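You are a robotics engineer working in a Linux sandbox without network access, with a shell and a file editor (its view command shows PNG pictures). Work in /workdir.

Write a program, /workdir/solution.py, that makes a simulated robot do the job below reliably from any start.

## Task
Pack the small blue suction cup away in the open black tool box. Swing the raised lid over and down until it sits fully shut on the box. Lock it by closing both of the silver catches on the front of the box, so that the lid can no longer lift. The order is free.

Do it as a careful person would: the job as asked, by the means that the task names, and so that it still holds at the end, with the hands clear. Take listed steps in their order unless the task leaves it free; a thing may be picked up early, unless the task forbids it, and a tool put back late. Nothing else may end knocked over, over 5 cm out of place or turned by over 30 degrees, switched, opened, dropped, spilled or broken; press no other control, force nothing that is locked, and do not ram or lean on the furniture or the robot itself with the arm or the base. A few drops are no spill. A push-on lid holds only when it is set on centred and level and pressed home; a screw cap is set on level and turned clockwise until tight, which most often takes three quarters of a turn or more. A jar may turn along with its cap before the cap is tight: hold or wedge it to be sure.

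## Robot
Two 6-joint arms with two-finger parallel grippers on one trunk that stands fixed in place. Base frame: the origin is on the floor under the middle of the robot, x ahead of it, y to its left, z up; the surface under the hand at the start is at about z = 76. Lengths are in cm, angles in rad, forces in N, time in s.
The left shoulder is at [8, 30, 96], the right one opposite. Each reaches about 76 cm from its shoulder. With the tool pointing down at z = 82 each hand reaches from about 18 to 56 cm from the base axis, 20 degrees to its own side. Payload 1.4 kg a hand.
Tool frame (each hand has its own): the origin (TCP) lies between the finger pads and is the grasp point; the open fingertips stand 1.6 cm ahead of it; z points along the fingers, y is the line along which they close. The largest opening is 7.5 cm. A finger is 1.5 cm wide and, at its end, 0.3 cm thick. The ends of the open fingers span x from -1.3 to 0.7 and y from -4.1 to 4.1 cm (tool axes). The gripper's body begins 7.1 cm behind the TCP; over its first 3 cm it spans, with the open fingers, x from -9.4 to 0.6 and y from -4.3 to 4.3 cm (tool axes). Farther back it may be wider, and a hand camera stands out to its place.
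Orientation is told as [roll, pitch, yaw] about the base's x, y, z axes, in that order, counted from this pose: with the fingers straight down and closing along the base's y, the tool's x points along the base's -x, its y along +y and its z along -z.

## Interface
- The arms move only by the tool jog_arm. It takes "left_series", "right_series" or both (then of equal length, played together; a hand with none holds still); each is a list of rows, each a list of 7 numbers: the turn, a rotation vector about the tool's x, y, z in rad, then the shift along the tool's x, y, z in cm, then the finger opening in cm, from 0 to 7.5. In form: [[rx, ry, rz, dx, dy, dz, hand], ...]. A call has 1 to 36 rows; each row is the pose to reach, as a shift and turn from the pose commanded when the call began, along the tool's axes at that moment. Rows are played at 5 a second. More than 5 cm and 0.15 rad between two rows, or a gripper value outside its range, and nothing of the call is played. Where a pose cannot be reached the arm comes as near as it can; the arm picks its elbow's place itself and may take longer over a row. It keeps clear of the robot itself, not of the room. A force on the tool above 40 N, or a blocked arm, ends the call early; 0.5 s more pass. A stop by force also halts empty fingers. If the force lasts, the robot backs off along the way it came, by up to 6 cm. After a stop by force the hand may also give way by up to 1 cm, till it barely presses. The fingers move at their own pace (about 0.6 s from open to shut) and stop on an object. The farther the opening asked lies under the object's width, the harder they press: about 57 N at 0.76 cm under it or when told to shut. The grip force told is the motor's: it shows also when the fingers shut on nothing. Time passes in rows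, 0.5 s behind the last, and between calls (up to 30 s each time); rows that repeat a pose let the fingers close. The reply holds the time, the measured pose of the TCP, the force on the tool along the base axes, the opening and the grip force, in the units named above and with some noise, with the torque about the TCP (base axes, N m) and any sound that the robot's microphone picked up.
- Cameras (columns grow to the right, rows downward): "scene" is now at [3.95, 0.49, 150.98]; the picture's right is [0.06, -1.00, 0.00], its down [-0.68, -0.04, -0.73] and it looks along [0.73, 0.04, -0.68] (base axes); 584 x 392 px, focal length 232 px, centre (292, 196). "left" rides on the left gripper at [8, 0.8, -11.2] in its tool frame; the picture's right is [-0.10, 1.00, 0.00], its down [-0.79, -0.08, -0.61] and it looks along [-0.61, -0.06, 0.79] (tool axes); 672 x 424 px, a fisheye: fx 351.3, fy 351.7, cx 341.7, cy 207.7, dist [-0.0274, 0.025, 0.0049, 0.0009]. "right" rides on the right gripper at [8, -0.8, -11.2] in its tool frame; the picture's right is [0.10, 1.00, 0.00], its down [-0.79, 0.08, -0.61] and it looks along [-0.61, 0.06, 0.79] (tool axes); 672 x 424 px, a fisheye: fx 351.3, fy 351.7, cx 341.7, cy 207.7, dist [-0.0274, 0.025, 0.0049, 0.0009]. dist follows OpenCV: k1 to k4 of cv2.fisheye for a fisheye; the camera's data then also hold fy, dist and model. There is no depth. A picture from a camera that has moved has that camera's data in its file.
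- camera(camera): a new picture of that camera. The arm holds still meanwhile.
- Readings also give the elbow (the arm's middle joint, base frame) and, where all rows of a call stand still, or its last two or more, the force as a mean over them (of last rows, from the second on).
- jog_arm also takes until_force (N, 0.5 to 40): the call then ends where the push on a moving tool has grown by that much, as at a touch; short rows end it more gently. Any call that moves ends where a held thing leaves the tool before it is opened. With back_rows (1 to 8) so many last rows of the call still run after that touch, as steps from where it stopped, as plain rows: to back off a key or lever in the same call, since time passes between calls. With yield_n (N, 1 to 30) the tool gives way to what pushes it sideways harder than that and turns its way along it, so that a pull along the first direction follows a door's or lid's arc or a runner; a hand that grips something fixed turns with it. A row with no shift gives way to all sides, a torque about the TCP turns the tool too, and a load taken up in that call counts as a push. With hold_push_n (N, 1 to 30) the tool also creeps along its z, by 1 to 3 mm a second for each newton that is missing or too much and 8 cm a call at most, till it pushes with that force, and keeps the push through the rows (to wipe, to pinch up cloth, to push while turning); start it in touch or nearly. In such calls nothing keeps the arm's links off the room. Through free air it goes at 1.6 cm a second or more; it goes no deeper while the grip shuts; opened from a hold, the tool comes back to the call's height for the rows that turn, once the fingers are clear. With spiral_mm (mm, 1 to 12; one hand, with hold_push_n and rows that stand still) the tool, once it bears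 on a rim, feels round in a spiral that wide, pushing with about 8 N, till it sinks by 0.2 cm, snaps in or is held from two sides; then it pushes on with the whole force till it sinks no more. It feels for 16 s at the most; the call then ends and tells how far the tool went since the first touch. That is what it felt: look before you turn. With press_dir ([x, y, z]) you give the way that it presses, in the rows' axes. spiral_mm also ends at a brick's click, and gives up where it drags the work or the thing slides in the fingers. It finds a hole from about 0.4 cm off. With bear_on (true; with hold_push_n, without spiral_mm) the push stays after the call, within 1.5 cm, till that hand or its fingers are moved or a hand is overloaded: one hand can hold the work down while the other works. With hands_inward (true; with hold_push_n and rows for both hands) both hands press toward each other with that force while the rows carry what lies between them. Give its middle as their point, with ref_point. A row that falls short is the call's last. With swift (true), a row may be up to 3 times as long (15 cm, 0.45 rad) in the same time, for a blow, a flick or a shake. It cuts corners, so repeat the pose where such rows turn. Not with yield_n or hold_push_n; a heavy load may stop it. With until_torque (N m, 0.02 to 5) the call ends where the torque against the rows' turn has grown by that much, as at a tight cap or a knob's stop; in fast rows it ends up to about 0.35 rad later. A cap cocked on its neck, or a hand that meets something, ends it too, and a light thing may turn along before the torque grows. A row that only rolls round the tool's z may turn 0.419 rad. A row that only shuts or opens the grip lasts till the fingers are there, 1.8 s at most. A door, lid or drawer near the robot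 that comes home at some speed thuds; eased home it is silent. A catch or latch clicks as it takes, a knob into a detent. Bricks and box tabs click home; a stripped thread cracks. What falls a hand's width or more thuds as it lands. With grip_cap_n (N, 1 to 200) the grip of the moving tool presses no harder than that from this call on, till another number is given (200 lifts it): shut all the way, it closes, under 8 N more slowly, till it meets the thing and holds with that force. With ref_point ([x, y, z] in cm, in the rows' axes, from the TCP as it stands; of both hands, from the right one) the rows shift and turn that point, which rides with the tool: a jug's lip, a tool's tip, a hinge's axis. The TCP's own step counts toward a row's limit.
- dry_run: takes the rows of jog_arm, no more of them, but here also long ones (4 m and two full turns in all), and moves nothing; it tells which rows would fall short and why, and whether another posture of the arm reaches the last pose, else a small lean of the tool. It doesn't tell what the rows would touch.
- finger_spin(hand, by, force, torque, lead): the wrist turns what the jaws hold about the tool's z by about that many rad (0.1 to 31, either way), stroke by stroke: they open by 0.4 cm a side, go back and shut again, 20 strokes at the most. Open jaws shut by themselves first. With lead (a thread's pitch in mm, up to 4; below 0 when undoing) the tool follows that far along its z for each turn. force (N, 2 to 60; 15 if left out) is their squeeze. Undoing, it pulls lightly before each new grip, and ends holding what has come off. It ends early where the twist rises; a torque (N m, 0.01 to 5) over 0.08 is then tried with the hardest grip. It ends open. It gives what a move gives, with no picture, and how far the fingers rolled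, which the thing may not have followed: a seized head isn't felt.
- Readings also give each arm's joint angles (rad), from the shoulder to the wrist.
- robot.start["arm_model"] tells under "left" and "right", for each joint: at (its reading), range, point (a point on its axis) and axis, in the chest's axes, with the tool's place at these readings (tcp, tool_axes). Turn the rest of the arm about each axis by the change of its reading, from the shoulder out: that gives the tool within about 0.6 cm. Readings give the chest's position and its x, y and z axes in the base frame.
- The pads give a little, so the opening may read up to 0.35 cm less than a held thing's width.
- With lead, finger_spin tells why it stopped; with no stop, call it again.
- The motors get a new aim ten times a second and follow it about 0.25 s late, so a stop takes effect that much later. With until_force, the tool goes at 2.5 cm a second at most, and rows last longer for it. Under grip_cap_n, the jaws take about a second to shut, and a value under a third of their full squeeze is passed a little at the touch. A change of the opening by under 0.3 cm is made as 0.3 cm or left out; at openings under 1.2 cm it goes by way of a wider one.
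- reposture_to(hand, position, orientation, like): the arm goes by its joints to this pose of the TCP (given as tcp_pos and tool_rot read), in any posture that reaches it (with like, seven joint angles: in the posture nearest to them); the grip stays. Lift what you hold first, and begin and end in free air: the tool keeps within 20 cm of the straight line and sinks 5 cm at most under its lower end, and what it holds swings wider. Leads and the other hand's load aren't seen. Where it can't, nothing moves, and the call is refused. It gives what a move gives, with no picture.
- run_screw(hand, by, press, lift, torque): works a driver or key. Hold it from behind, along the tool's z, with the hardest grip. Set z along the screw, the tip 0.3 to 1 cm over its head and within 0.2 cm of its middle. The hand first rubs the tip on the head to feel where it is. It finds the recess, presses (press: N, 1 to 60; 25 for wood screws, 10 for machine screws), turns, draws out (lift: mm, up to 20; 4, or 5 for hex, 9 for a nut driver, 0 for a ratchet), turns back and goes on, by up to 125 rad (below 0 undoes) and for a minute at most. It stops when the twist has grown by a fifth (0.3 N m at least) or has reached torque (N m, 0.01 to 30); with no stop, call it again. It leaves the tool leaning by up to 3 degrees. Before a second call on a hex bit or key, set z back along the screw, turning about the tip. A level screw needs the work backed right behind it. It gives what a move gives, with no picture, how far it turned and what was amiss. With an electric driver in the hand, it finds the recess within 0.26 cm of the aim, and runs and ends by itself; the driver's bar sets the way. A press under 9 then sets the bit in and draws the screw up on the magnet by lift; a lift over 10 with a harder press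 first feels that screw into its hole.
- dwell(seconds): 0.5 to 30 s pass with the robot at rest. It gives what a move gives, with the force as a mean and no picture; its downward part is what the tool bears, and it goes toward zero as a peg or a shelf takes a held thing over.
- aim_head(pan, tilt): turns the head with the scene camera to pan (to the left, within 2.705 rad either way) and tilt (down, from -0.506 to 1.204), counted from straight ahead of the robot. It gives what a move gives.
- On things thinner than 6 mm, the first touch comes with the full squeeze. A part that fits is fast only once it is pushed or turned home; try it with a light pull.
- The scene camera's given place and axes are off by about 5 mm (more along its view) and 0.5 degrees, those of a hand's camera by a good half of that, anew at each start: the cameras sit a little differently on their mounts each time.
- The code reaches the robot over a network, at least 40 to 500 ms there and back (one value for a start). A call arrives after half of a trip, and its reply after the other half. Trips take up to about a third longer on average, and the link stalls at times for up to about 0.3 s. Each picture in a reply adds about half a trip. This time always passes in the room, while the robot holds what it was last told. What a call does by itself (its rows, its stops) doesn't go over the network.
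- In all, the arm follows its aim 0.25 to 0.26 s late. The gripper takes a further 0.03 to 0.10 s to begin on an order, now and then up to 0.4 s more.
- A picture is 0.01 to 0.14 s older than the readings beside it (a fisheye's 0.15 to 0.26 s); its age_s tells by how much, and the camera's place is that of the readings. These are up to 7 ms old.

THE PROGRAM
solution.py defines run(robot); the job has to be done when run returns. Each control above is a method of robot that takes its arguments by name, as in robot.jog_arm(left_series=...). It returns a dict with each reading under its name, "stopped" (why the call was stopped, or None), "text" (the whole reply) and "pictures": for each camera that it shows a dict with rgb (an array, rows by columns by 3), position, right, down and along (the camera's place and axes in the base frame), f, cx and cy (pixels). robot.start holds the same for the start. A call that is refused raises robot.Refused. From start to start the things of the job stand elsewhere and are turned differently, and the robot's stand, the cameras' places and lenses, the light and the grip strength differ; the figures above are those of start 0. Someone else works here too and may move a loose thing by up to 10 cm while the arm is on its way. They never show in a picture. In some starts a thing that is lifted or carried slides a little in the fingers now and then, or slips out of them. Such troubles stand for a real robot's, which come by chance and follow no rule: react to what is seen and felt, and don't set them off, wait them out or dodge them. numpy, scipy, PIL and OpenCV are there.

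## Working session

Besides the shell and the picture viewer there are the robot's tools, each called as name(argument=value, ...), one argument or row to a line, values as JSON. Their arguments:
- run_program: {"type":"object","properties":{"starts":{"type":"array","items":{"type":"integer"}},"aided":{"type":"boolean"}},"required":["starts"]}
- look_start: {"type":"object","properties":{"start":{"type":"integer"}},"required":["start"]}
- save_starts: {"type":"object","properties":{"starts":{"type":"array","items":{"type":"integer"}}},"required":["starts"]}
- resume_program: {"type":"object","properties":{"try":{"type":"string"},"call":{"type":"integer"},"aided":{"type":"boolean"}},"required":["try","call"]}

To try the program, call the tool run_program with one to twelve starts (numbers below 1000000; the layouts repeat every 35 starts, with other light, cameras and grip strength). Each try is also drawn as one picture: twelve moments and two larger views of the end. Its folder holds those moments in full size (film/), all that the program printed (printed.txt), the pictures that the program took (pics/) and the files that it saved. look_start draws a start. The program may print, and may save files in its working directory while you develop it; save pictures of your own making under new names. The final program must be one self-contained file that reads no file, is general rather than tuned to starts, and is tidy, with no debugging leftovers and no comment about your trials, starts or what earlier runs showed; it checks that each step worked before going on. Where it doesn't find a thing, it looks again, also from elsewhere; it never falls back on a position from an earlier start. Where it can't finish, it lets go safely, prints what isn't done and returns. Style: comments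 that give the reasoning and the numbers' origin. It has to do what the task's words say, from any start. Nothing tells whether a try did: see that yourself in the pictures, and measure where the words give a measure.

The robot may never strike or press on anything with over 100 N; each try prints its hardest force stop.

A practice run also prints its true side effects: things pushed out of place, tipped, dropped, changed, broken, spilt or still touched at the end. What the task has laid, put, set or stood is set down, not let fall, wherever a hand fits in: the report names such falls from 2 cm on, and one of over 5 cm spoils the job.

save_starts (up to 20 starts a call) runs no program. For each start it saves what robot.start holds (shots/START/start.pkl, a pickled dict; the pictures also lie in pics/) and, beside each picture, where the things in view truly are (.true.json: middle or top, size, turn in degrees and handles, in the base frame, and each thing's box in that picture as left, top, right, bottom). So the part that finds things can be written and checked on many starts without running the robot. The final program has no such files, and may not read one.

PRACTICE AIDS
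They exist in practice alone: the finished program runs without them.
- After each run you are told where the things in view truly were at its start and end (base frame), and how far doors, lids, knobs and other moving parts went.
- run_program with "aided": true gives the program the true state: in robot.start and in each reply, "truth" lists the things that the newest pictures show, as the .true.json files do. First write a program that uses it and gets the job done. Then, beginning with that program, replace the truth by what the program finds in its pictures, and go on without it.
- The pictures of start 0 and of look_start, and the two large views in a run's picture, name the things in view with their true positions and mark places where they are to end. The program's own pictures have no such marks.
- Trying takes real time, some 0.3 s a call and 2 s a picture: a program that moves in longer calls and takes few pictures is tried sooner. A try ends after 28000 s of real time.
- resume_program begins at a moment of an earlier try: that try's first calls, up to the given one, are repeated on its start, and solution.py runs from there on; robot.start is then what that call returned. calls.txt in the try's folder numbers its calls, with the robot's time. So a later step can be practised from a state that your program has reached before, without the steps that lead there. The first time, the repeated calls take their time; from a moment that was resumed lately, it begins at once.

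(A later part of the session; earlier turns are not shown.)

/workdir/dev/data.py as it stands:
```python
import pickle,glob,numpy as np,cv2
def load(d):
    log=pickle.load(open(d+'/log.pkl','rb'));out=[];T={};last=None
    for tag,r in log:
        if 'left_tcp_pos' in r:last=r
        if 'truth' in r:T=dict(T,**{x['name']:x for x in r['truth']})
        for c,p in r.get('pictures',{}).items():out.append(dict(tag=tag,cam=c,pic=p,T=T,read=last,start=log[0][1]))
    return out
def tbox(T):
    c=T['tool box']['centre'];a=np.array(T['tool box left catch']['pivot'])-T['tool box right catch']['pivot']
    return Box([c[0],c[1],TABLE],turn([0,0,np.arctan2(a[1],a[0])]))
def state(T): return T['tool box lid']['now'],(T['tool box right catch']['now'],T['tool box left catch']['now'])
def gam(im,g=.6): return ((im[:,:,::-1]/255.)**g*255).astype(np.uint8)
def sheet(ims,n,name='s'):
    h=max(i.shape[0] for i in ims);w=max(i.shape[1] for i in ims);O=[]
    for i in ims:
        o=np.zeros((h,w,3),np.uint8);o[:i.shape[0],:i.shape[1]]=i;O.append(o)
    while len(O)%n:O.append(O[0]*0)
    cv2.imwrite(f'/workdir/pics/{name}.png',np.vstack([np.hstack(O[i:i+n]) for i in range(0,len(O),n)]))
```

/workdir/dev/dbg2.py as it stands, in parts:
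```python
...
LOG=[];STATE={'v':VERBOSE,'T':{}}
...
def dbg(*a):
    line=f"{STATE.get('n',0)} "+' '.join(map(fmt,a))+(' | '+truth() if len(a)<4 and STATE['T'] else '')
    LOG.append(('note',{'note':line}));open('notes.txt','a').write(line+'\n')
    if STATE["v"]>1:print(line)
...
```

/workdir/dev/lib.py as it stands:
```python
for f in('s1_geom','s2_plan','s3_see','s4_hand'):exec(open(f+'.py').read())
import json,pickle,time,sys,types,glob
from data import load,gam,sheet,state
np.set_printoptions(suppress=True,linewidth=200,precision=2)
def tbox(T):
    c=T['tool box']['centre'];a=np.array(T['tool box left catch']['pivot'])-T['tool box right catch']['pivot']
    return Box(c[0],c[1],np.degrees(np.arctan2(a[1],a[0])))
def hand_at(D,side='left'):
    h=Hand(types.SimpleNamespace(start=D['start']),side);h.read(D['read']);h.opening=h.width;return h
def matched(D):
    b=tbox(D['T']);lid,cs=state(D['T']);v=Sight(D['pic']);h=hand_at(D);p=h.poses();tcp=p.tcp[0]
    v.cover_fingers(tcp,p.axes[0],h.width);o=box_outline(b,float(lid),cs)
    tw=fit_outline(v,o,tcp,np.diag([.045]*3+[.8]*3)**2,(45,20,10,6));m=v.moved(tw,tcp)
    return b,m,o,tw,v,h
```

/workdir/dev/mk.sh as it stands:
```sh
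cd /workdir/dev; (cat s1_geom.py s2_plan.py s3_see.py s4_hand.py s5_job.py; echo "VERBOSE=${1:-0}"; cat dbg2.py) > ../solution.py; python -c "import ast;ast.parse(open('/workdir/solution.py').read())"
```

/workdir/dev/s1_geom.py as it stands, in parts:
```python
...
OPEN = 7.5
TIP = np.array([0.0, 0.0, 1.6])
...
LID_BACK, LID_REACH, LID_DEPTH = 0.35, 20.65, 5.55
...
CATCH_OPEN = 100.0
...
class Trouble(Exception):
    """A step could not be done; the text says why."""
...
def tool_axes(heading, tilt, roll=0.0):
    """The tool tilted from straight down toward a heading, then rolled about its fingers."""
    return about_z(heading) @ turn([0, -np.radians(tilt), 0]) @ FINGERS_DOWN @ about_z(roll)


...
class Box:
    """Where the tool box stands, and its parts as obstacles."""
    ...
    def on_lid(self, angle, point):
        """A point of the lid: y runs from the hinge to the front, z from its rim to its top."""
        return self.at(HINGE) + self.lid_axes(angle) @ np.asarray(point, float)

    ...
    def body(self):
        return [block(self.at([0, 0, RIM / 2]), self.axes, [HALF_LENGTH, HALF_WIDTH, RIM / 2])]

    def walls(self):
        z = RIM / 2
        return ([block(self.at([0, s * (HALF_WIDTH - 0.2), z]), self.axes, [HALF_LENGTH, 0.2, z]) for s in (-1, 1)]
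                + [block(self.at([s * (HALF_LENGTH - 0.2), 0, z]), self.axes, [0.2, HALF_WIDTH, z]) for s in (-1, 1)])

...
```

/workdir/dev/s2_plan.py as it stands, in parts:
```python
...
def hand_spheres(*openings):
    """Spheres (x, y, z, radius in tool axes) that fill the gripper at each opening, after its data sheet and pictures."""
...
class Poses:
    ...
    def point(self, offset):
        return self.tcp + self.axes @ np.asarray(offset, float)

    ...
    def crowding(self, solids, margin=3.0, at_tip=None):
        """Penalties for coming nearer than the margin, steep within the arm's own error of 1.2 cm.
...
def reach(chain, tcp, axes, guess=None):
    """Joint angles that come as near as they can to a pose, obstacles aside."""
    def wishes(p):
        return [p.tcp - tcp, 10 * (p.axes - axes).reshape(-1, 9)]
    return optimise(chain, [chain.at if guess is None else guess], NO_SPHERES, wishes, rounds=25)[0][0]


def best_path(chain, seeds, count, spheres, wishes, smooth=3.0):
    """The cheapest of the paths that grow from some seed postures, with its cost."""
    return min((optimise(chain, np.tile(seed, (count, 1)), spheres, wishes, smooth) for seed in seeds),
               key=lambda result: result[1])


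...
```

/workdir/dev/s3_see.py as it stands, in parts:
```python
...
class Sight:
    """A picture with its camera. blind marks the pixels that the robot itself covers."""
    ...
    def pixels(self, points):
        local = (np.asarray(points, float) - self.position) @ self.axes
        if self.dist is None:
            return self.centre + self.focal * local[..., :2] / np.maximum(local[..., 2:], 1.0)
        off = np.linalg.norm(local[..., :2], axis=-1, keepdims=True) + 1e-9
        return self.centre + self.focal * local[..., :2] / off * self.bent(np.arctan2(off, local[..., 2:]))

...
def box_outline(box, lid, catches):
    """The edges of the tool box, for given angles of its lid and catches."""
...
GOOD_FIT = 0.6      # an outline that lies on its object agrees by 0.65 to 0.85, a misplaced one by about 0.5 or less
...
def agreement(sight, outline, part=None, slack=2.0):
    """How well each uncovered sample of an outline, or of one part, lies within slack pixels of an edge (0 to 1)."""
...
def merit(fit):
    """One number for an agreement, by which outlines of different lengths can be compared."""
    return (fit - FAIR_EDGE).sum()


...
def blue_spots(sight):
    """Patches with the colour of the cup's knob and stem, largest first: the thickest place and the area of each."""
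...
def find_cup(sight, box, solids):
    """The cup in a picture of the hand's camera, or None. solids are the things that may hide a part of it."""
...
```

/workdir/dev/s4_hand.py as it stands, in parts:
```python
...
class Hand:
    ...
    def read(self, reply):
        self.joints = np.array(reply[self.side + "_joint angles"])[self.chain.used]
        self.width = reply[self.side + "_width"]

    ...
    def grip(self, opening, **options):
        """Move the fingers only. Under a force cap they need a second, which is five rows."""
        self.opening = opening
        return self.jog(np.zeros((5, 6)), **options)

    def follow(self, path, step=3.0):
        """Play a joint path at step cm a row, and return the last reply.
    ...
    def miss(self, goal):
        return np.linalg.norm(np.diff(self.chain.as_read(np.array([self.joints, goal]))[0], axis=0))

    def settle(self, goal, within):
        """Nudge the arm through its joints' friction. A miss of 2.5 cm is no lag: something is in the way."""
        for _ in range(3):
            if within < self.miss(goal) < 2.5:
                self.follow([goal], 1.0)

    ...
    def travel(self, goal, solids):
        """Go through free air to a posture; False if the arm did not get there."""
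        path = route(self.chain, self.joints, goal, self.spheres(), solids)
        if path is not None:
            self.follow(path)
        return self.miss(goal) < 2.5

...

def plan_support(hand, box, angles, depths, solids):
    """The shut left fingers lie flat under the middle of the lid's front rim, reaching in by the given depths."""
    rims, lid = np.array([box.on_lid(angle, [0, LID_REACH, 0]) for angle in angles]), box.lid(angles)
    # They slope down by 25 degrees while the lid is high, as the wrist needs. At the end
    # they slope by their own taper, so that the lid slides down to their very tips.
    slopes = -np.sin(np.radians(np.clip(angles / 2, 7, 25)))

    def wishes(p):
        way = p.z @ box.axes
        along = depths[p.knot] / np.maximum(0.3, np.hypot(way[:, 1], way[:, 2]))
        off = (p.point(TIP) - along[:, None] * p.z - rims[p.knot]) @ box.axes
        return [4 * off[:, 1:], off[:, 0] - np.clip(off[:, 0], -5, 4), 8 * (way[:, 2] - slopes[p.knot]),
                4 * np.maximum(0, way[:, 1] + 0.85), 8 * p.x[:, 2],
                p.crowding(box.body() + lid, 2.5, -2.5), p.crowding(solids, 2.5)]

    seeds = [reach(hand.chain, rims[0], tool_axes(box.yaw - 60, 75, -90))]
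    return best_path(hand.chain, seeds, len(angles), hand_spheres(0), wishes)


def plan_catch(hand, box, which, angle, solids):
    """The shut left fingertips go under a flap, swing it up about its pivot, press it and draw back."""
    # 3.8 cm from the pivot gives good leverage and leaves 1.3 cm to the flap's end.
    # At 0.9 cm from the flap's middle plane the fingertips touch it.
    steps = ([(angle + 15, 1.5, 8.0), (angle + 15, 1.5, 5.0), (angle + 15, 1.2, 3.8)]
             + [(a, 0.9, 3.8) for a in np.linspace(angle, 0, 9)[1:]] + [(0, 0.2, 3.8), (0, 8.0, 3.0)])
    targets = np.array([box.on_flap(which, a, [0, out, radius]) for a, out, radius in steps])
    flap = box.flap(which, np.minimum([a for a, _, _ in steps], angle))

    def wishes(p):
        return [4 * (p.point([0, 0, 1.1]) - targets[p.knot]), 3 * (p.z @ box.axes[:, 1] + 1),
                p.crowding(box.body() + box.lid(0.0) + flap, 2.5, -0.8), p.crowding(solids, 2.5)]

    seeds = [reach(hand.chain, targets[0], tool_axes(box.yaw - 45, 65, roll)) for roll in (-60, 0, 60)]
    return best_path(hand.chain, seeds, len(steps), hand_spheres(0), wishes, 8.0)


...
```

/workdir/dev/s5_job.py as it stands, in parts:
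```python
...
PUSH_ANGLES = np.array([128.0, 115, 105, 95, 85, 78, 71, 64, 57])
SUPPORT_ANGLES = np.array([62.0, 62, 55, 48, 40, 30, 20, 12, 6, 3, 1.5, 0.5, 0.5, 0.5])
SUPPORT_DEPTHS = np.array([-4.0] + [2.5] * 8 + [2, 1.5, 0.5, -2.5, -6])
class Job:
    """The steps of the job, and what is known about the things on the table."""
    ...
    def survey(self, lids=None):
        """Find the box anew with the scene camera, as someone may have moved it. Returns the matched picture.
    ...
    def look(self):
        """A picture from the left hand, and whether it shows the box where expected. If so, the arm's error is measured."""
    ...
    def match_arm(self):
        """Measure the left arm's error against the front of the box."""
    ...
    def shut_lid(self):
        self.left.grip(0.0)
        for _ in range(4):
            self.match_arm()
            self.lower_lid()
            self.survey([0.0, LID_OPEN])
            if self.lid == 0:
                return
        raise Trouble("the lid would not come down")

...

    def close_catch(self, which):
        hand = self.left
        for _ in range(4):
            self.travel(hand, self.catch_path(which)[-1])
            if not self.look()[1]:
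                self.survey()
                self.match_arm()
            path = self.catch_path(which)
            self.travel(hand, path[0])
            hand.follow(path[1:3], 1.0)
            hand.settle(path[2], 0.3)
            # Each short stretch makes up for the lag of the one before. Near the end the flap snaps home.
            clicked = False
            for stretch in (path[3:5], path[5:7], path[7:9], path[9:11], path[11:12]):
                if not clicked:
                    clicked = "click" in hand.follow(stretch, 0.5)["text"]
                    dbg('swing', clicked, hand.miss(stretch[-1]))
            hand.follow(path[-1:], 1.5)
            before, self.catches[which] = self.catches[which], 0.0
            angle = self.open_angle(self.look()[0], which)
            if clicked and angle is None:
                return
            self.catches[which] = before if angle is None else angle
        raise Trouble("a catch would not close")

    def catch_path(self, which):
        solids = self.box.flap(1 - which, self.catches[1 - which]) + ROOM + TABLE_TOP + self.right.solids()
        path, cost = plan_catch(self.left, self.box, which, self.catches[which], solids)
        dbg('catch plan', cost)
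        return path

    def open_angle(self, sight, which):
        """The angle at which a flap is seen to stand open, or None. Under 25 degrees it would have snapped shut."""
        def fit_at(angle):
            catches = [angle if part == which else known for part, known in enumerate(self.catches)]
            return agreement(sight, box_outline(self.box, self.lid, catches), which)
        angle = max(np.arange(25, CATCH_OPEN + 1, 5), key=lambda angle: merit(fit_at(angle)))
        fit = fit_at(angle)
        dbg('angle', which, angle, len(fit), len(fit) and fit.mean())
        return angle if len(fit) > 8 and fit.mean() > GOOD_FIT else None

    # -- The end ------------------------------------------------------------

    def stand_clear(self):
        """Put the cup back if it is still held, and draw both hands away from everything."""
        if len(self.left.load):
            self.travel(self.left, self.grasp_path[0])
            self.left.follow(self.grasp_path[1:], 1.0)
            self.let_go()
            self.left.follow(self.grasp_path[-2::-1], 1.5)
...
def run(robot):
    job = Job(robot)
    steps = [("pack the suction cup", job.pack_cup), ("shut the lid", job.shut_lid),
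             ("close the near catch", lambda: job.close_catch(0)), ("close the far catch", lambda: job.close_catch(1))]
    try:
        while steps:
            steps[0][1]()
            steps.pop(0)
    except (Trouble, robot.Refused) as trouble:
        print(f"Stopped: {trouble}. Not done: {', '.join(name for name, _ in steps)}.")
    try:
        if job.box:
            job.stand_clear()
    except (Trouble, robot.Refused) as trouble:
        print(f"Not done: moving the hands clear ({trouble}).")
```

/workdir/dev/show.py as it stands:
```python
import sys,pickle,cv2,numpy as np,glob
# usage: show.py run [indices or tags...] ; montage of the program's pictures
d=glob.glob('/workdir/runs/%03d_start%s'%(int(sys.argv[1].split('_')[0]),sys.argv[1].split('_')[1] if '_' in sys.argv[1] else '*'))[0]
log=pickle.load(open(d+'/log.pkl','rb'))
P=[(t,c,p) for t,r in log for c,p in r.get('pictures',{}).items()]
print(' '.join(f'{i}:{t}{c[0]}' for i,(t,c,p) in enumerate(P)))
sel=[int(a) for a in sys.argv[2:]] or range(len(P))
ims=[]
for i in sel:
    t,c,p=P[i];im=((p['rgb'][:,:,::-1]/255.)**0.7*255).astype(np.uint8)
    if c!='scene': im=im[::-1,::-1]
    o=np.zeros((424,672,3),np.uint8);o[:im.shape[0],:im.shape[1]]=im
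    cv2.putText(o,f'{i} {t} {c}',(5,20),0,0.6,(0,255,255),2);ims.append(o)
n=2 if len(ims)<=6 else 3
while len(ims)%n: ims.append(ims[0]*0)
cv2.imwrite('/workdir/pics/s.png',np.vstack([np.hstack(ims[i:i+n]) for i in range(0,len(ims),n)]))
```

View /workdir/pics/a.png

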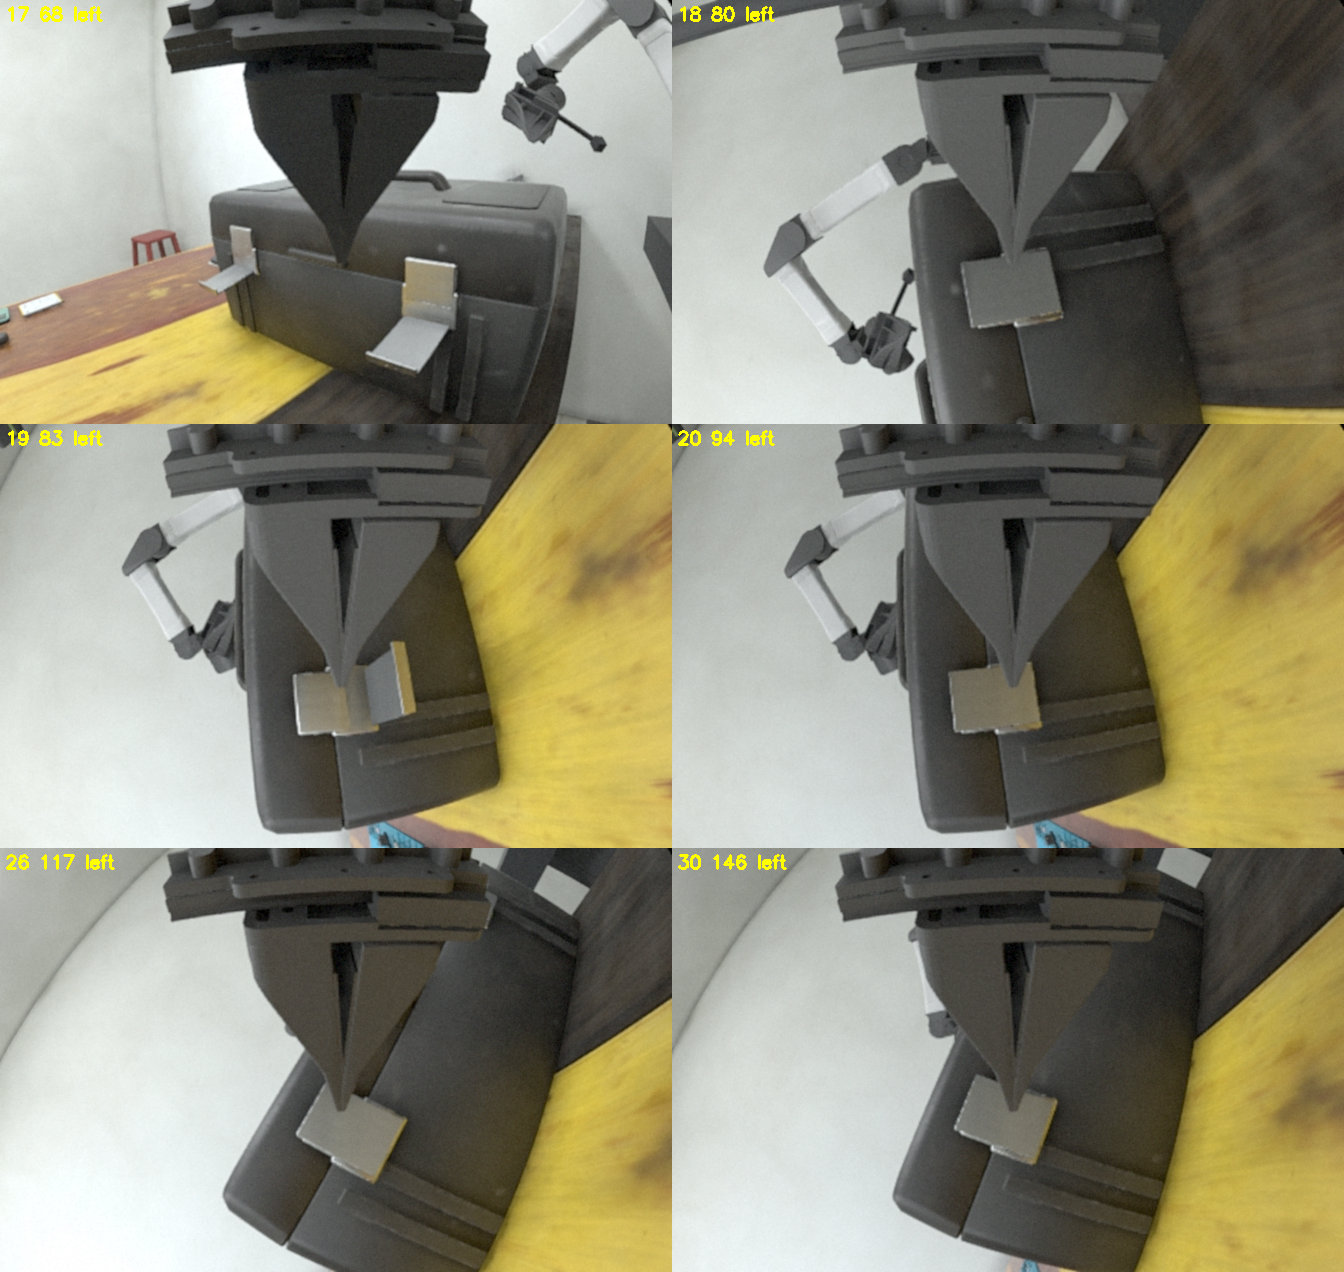

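```bash
cd /workdir/dev; export OMP_NUM_THREADS=1; cat > t13.py <<'E'
from lib import *
ims=[]
for run,tags in (('012_start9',('44','68','102')),('012_start1',('45','61')),('012_start2',('62',))):
    for D in load('/workdir/runs/'+run):
        if D['cam']=='left' and D['tag'] in tags:
            b,m,o,tw,v,h=matched(D);lid,cs=state(D['T'])
            c=m.pixels(b.on_lid(float(lid),[0,LID_REACH,0])).astype(int)
            im=gam(m.rgb,.5);im=cv2.copyMakeBorder(im,100,100,100,100,0)
            im=cv2.resize(im[c[1]+40:c[1]+160,c[0]+10:c[0]+190],None,fx=3.6,fy=3.6,interpolation=cv2.INTER_CUBIC)
            for p in ([0,0,0],[0,1,0],[0,0,1],[4,0,0],[-4,0,0]):
                q=(m.pixels(b.on_lid(float(lid),np.add([0,LID_REACH,0],p)))-c+[90.5,60.5])*3.6
                cv2.circle(im,tuple(map(int,q)),2,(0,0,255),-1)
            ims.append(im[::-1,::-1]);print(run,D['tag'],lid)
sheet(ims,2)
E
python t13.py; python - <<'E'
import json,glob
T=json.load(open(glob.glob('/workdir/shots/9/**/*scene*.true.json',recursive=True)[0]))
for x in (T if isinstance(T,list) else T.get('things',T)):
    if 'tool' in x['name'] or 'cup' in x['name']:print(x)
E
```

```text
012_start9 44 105.0
012_start9 68 -0.0
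012_start9 102 -0.0
012_start2 62 105.0
{'name': 'suction cup', 'centre': [44.9, 9.4, 78.1], 'size': [3.8, 3.8, 4.2], 'yaw': -153.0, 'tilt': 0, 'foot_top_z': [76.0, 80.2], 'box': [202, 255, 215, 261]}
{'name': 'tool box', 'centre': [52.0, -5.0, 82.1], 'size': [40.0, 20.8, 12.3], 'yaw': -180.0, 'tilt': 0, 'foot_top_z': [76.0, 88.3], 'box': [202, 142, 308, 291]}
{'name': 'tool box lid', 'centre': [52.0, -22.4, 97.9], 'handles': [[52.0, -21.7, 108.9]], 'moves': 'turns', 'axis': [1.0, 0.0, 0.0], 'pivot': [52.0, -15.6, 88.4], 'now': 105.0, 'shut_open': [0.0, 105.0], 'box': [270, 80, 364, 248]}
{'name': 'tool box left catch', 'centre': [63.2, 8.8, 85.4], 'handles': [[63.2, 10.9, 85.0]], 'moves': 'turns', 'axis': [-1.0, 0.0, 0.0], 'pivot': [63.2, 6.2, 85.9], 'now': 100.0, 'shut_open': [0.0, 100.0], 'box': [186, 177, 206, 192]}
{'name': 'tool box right catch', 'centre': [40.8, 8.8, 85.4], 'handles': [[40.8, 10.9, 85.0]], 'moves': 'turns', 'axis': [-1.0, 0.0, 0.0], 'pivot': [40.8, 6.2, 85.9], 'now': 100.0, 'shut_open': [0.0, 100.0], 'box': [192, 241, 216, 262]}
```

View /workdir/pics/s.png

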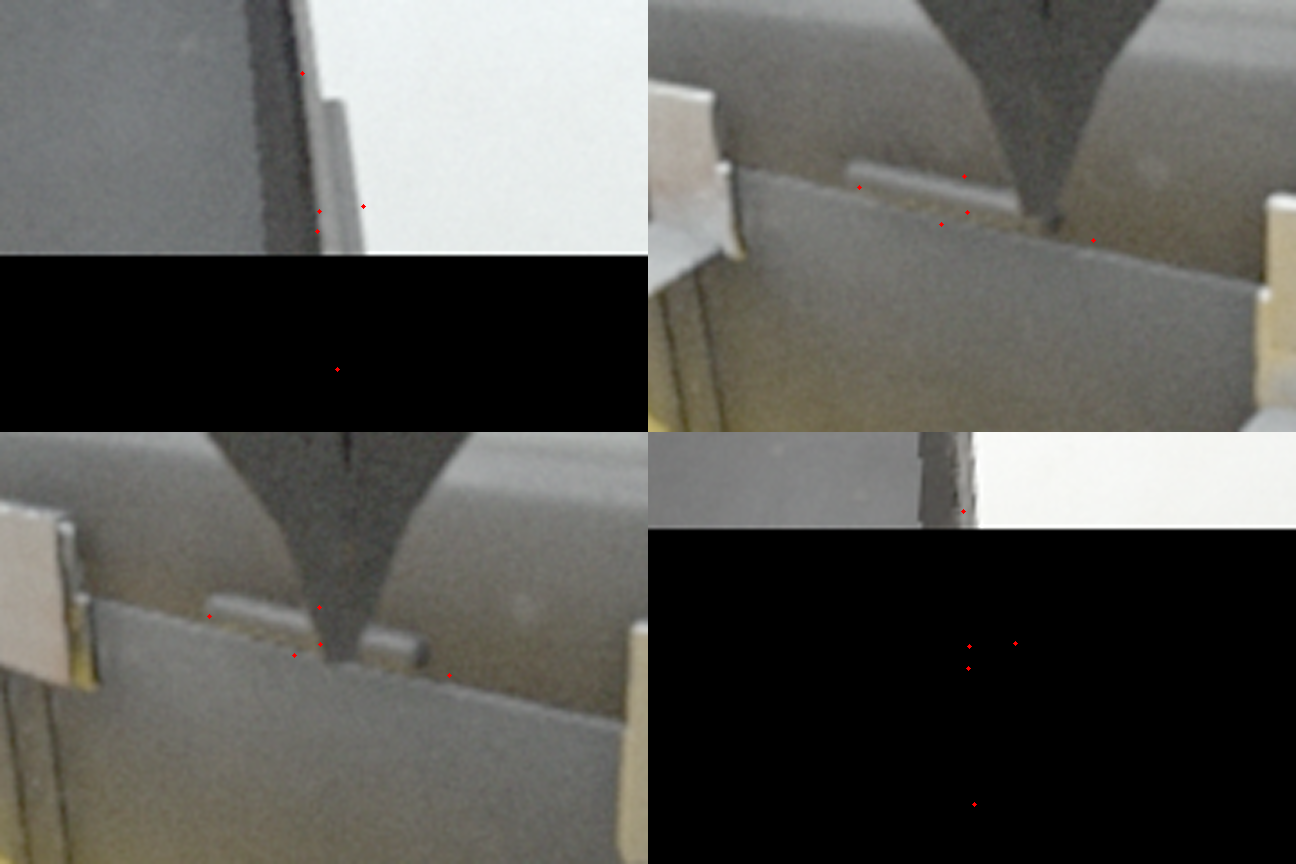

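```bash
cd /workdir/dev; export OMP_NUM_THREADS=1; python show.py 12_2 5 10 11 13 15 16 >/dev/null; cat t11.py
```

```text
from lib import *
import lib
ims=[];E=[]
f=lib.fit_cup;last=[]
def fc(*a):
    r=f(*a);last.append(r[1]);return r
lib.fit_cup=fc
for d in sys.argv[1:]:
    for i,D in enumerate(load('../runs/'+d)):
        if D['cam']!='left' or D['tag']=='start' or D['T']['tool box lid']['now']<100 or int(D['tag'])>52:continue
        b,m,o,tw,v,h=matched(D);k=np.array(D['T']['suction cup']['centre'])+[0,0,1.7];px=m.pixels(k);S=b.walls()+b.flaps((100,100))
        vis=(px>0).all() and (px<[672,424]).all() and not m.blind[int(px[1]),int(px[0])] and not m.hides(k[None],S)[0]
        last.clear();t=time.time();c=find_cup(m,b,S)
        if not(vis or c):continue
        ray=unit(k-m.position)
        print(d[-3:],D['tag'],'vis' if vis else '   ',f'box {agreement(m,o).mean():.2f}',np.array([last[0],max(last[1:],default=0)]) if last else '',(c.knob-k,round((c.knob-k)@ray,2).item(),c.heading) if c else '',round(np.linalg.norm(k-m.position)),round(time.time()-t,1))
        if c:
            u,w=m.pixels(c.knob-[0,0,1.8]).astype(int);im=np.pad(gam(m.rgb,.7),((70,70),(70,70),(0,0)))[w:w+140,u:u+140];im=cv2.resize(im,None,fx=2,fy=2)
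            for q in cup_outline(c,S).seen(m)[1]:cv2.circle(im,tuple(np.rint((q-[u-70,w-70]+.5)*2-.5).astype(int)),1,(0,0,255),-1)
            ims.append(im[::-1,::-1])
sheet(ims[:20],5)
```

View /workdir/pics/s.png

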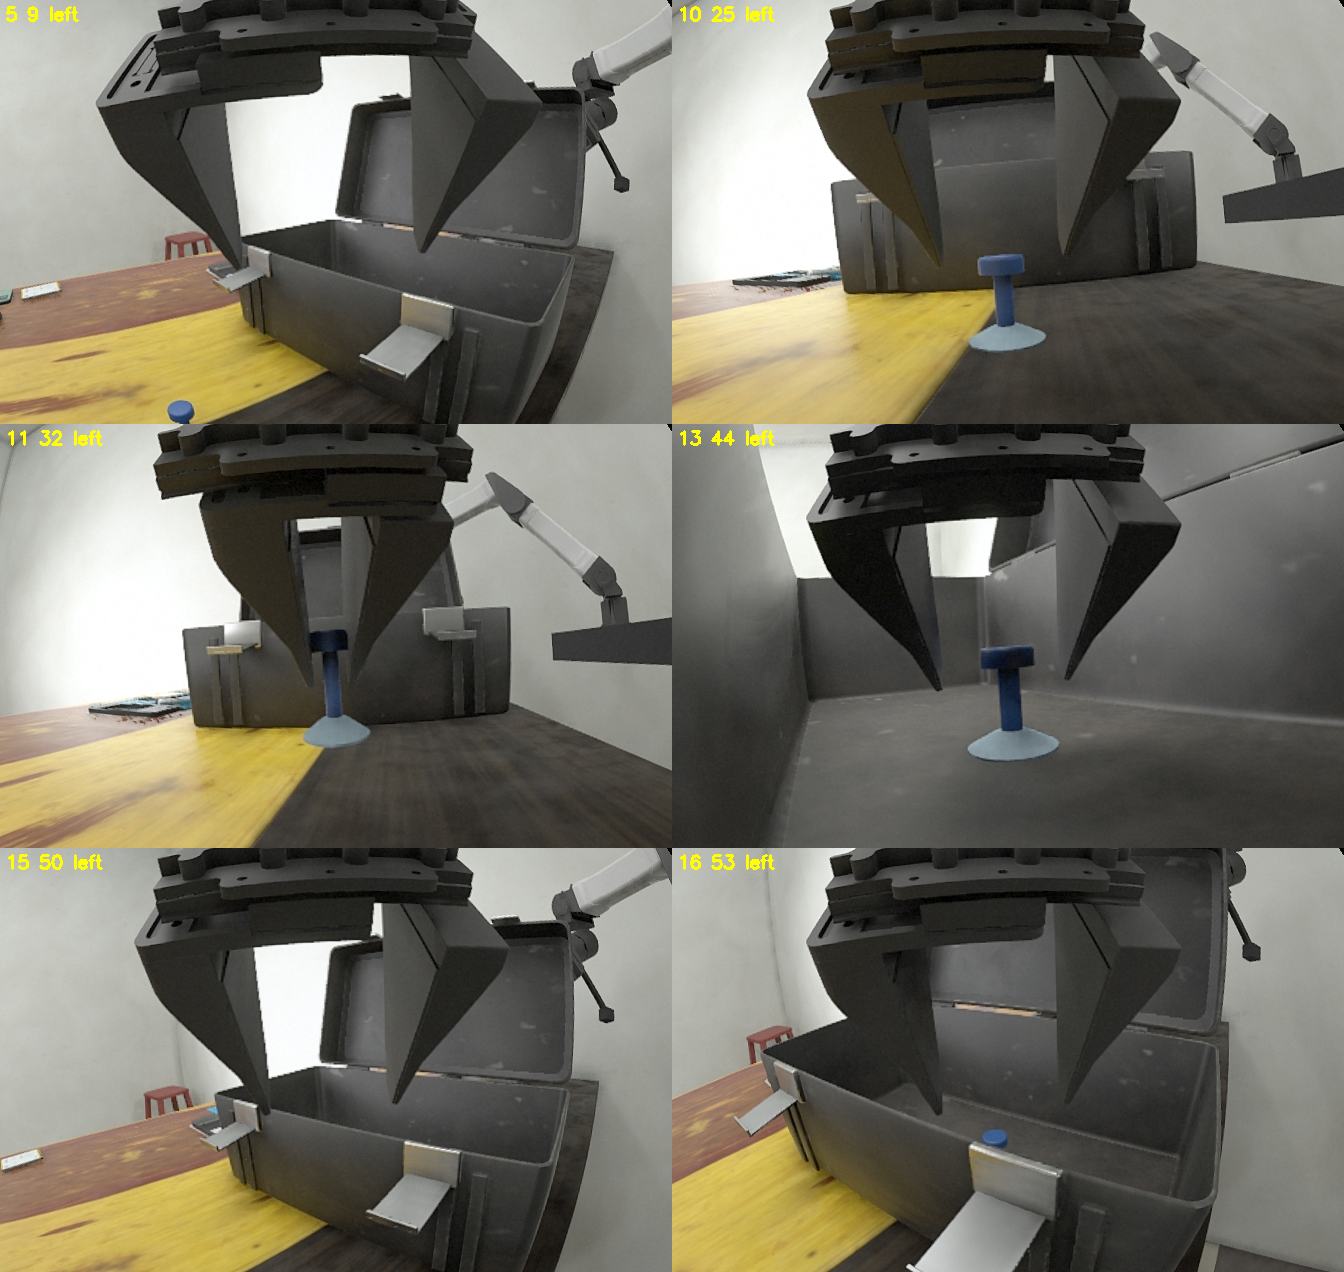

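```bash
cd /workdir/dev; export OMP_NUM_THREADS=1; cat > t14.py <<'E'
from lib import *
import lib
f=lib.fit_cup;last=[]
def fc(*a):
    r=f(*a);last.append((round(r[1],2),r[0] and r[0].knob.round(1)));return r
lib.fit_cup=fc
for run,tag in (('012_start2','44'),('012_start9','34'),('012_start12','32'),('012_start1','34')):
  for D in load('/workdir/runs/'+run):
    if D['cam']=='left' and D['tag']==tag:
        b,m,o,tw,v,h=matched(D);S=b.walls()
        k=np.array(D['T']['suction cup']['centre'])+[0,0,1.7]
        print(run,'tw',np.degrees(tw[:3]),tw[3:],len(agreement(m,o)),agreement(m,o).mean(),'true',k,[(p.round(),a) for p,a in blue_spots(v)])
        for s in (v,m):
            last.clear();c=find_cup(s,b,S);print('  ',c and c.knob,last[:2],s.pixels(k),s.position)
E
python t14.py; grep -n "" ../runs/012_start2/notes.txt | sed -n 1,30p | cut -c1-120
```

```text
012_start2 tw [-5.19 -0.47  2.18] [0.01 0.12 0.26] 74 0.535376526024411 true [ 58.5 -12.7  80.2] [(array([333., 142.]), np.int64(1554))]
   None [(np.float64(0.45), array([ 61. , -13.2,  78.9])), (np.float64(0.29), array([ 60.3, -12.1,  77.5]))] [322.41 204.36] [46.86 -5.65 81.14]
   None [(np.float64(0.5), array([ 62.1, -13.8,  78.8])), (np.float64(0.26), array([ 67.1, -16.7,  76.2]))] [318.7  196.55] [46.62 -5.92 80.74]
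012_start9 tw [ 1.14 -0.13 -1.1 ] [-0.87  0.34 -0.09] 79 0.6551296942592596 true [51.7 -4.6 80.2] [(array([322., 110.]), np.int64(2026))]
   [51.52 -4.89 80.3 ] [(np.float64(0.87), array([51.5, -4.9, 80.3]))] [336.49 121.95] [38.33 -0.44 83.31]
   [50.67 -4.46 80.2 ] [(np.float64(0.86), array([50.7, -4.5, 80.2]))] [334.76 128.94] [37.54  0.15 83.28]
012_start12 tw [1.87 1.62 0.15] [-0.94  0.61 -0.75] 82 0.6161074274258229 true [49.6 -2.7 80.2] [(array([338., 108.]), np.int64(2184))]
   [49.61 -3.21 80.97] [(np.float64(0.74), array([49.6, -3.2, 81. ])), (np.float64(0.26), array([64.7, -8.5, 77. ]))] [355.65  94.44] [36.38  0.69 83.72]
   [48.51 -2.42 80.25] [(np.float64(0.84), array([48.5, -2.4, 80.2]))] [348.   119.57] [35.43  1.26 83.48]
012_start1 tw [-0.23 -0.62  1.31] [-0.92 -0.25  0.04] 79 0.649905713230645 true [61.5 -9.  80.2] [(array([329., 117.]), np.int64(2436))]
   [61.43 -8.4  80.24] [(np.float64(0.86), array([61.4, -8.4, 80.2]))] [325.92 123.19] [49.02 -3.75 83.76]
   [60.58 -8.67 80.25] [(np.float64(0.85), array([60.6, -8.7, 80.2]))] [340.   125.39] [47.98 -4.29 83.64]
1:2 survey 105.00 [ 61.   -12.02] 3.40 369 0.78 None [141. 142.  -3.]
2:6 survey 105.00 [ 61.2  -12.14] 4.25 407 0.77 0.47 [151. -10.  11. 149.]
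3:9 look [-4.11 -0.95  3.97] [-1.11  0.82  0.9 ] 247 0.80
4:9 cup ([61.87 14.76 77.74] -8.32) | [61.6,-12.7,82.2] [60.2,14.0,78.1] 105.0 100.0 100.0
5:9 grasp plan 48 14.85 | [61.6,-12.7,82.2] [60.2,14.0,78.1] 105.0 100.0 100.0
6:12 look [-0.07 -0.15  0.17] [-0.33 -0.32  0.1 ] 150 0.62
7:12 cup ([59.55 14.96 79.79] None) | [61.6,-12.7,82.2] [60.2,14.0,78.1] 105.0 100.0 100.0
8:15 survey 105.00 [ 61.22 -12.17] 4.22 407 0.77 0.50 [150. -12.  12. 148.]
9:18 look [ 0.14 -0.4   0.69] [ 0.41 -0.14 -0.28] 232 0.77
10:18 cup ([60.51 14.61 79.03] None) | [61.6,-12.7,82.2] [60.2,14.0,78.1] 105.0 100.0 100.0
11:18 grasp plan 55 4.57 | [61.6,-12.7,82.2] [60.2,14.0,78.1] 105.0 100.0 100.0
12:21 look [ 0.48  0.18 -0.12] [-0.15 -0.14  0.3 ] 118 0.73
13:21 cup ([59.73 14.68 80.08] None) | [61.6,-12.7,82.2] [60.2,14.0,78.1] 105.0 100.0 100.0
14:25 look [ 0.27  0.21 -0.01] [-0.02  0.23 -0.04] 59 0.70
15:25 cup ([59.8  14.69 80.14] None) | [61.6,-12.7,82.2] [60.2,14.0,78.1] 105.0 100.0 100.0
16:29 grasp | [61.6,-12.7,82.2] [60.2,14.0,78.1] 105.0 100.0 100.0
17:30 gripped 1.44 | [61.6,-12.7,82.2] [60.0,14.0,78.1] 105.0 100.0 100.0
18:32 lifted 1.44 None | [61.6,-12.7,82.2] [58.3,21.5,82.9] 105.0 100.0 100.0
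19:32 place plan 4.43 | [61.6,-12.7,82.2] [58.3,21.5,82.9] 105.0 100.0 100.0
20:35 survey 105.00 [ 60.9  -12.01] 4.20 271 0.75 0.31 [96. 92.  9. 95.]
21:40 placed 1.44 | [61.6,-12.7,82.1] [58.5,-12.7,78.5] 105.0 100.0 100.0
22:44 cup None | [61.6,-12.7,82.2] [58.5,-12.7,78.5] 105.0 100.0 100.0
23:47 survey 105.00 [ 60.94 -11.99] 4.16 292 0.76 0.30 [104. 100.  12. 102.]
24:50 look [-0.19 -0.27 -0.12] [ 0.07 -0.28 -0.22] 258 0.79
25:50 cup None | [61.6,-12.7,82.2] [58.5,-12.7,78.5] 105.0 100.0 100.0
26:53 look [-0.21  0.23 -0.3 ] [-0.22  0.28 -0.49] 224 0.77
27:53 cup ([ 58.91 -13.36  79.07] None) | [61.6,-12.7,82.2] [58.5,-12.7,78.5] 105.0 100.0 100.0
28:57 look [-0.27 -0.15  0.16] [ 0.13 -0.24  0.36] 255 0.76
29:62 look [ 0.76 -0.05  0.66] [-0.07 -0.   -0.46] 172 0.73
30:64 survey 105.00 [ 60.94 -12.26] 4.19 396 0.76 0.52 [143. -10. -14. 143.]
```

```bash
cd /workdir/dev; export OMP_NUM_THREADS=1; mkdir -p v012; cp s[1-5]_*.py v012/; python - <<'E'
import re
def sub(f,a,b):
    s=open(f).read();assert s.count(a)==1,(f,a,s.count(a));open(f,'w').write(s.replace(a,b))
s=open('s4_hand.py').read()
a=s.index('def plan_support');b=s.index('def plan_catch')
s=s[:a]+'''def plan_support(hand, box, angles, depths, solids):
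    """The lower of the open left fingers lies flat under the lid's front rim, reaching in by the given depths."""
    rims, lid = np.array([box.on_lid(angle, [0, LID_REACH, 0]) for angle in angles]), box.lid(angles)
    # It slopes down by 25 degrees while the lid is high, as the wrist needs. At the
    # end 10 degrees are left, so that the lid slides down to its very tip.
    slopes = -np.sin(np.radians(np.clip(angles / 2, 10, 25)))

    def wishes(p):
        way = p.z @ box.axes
        along = depths[p.knot] / np.maximum(0.3, np.hypot(way[:, 1], way[:, 2]))
        off = (p.point(TIP + [0, OPEN / 2, 0]) - along[:, None] * p.z - rims[p.knot]) @ box.axes
        return [4 * off[:, 1:], off[:, 0] - np.clip(off[:, 0], -5, 4), 8 * (way[:, 2] - slopes[p.knot]),
                4 * np.maximum(0, way[:, 1] + 0.85), 8 * p.x[:, 2],
                p.crowding(box.body() + lid, 2.5, -2.5), p.crowding(solids, 2.5)]

    seeds = [reach(hand.chain, rims[0], tool_axes(box.yaw - 60, 75, -90))]
    return best_path(hand.chain, seeds, len(angles), hand_spheres(OPEN), wishes)


'''+s[b:]
open('s4_hand.py','w').write(s)
sub('s5_job.py','''        self.left.grip(0.0)
        for _ in range(4):''','''        self.left.grip(OPEN)
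        for _ in range(4):''')
s=open('s5_job.py').read()
a=s.index('    def close_catch(');b=s.index('    def catch_path')
s=s[:a]+'''    def close_catches(self):
        self.left.grip(0.0)
        for _ in range(4):
            for which in np.flatnonzero(self.catches):
                self.swing_flap(which)
            # From straight ahead an open flap shows only its edge, so they are checked from the side.
            sight = self.match_arm()
            self.catches = [self.flap_angle(sight, which) for which in (0, 1)]
            if not any(self.catches):
                return
        raise Trouble("a catch would not close")

    def swing_flap(self, which):
        hand = self.left
        self.travel(hand, self.catch_path(which)[-1])
        if not self.look()[1]:
            self.survey()
            self.match_arm()
        path = self.catch_path(which)
        self.travel(hand, path[0])
        hand.follow(path[1:3], 1.0)
        hand.settle(path[2], 0.3)
        # Each short stretch makes up for the lag of the one before. Near the end the flap snaps home.
        for stretch in (path[3:5], path[5:7], path[7:9], path[9:11], path[11:12]):
            if "click" in hand.follow(stretch, 0.5)["text"]:
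                self.catches[which] = 0.0
                break
            dbg('swing', hand.miss(stretch[-1]))
        hand.follow(path[-1:], 1.5)

'''+s[b:]
a=s.index('    def open_angle(');b=s.index('    # -- The end')
s=s[:a]+'''    def flap_angle(self, sight, which):
        """The angle at which a flap is seen to stand open, else 0. Under 25 degrees it would have snapped shut."""
        def fit_at(angle):
            catches = [angle if part == which else known for part, known in enumerate(self.catches)]
            return agreement(sight, box_outline(self.box, self.lid, catches), which)
        angle = max(np.arange(25, CATCH_OPEN + 1, 5), key=lambda angle: merit(fit_at(angle)))
        fit = fit_at(angle)
        dbg('angle', which, angle, len(fit), len(fit) and fit.mean())
        return angle if len(fit) > 8 and fit.mean() > GOOD_FIT else 0.0

'''+s[b:]
s=s.replace('''             ("close the near catch", lambda: job.close_catch(0)), ("close the far catch", lambda: job.close_catch(1))]''','''             ("close the catches", job.close_catches)]''')
s=s.replace("6, 3, 1.5, 0.5, 0.5, 0.5])","6, 3, 1.5, 0.4, 0.4, 0.4])")
open('s5_job.py','w').write(s)
open('dbg2.py','a').write('''
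def keep(kind,sight,box,**k):
    LOG.append(('keep',dict(kind=kind,n=STATE['n'],sight=dict(vars(sight),log=None),box=(*box.origin[:2],box.yaw),T=dict(STATE['T']),**k)))
real_find=find_cup
def find_cup(sight,box,solids):
    keep('cup',sight,box,solids=solids);return real_find(sight,box,solids)
real_angle=Job.flap_angle
def _fa(s,sight,which):
    keep('flap',sight,s.box,which=which,catches=list(s.catches));return real_angle(s,sight,which)
Job.flap_angle=_fa
''')
open('lib.py','a').write('''
def kept(d,kind):
    for t,r in pickle.load(open(d+'/log.pkl','rb')):
        if t=='keep' and r['kind']==kind:
            s=Sight.__new__(Sight);vars(s).update(r['sight']);s.log=cv2.GaussianBlur(np.log(s.rgb.astype(np.float32)+10),(0,0),0.7)
            yield dict(r,sight=s,box=Box(*r['box']))
''')
E
cat t9.py; sh mk.sh 0
```

```text
from t8 import *
for s in (9,12,3,29,21,7,22):
    L,R,box,cup=setup(s);B=box.walls()+box.lid(105.)+box.flaps((100,100))+ROOM
    out=[]
    for tilt in (20,40,50,55):
        G,cg=plan_grasp(L,cup,tilt,B);P,cp=plan_place(L,box,cup,G[-1],B);pg=Poses(L.chain,G,hand_spheres(5,1.5))
        out.append(f'{tilt}:{cg:.0f}+{cp:.0f} g{pg.gaps(B).min():.1f} k{(cup.knob-pg.tcp[-1])@pg.z[-1]:.1f} t{pg.gaps(TABLE_TOP).min():.1f} h{np.degrees(np.arctan2(-pg.x[-1,1],-pg.x[-1,0])):.0f}')
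    print(s,box.local(cup.knob)[:2],' | '.join(out))
```

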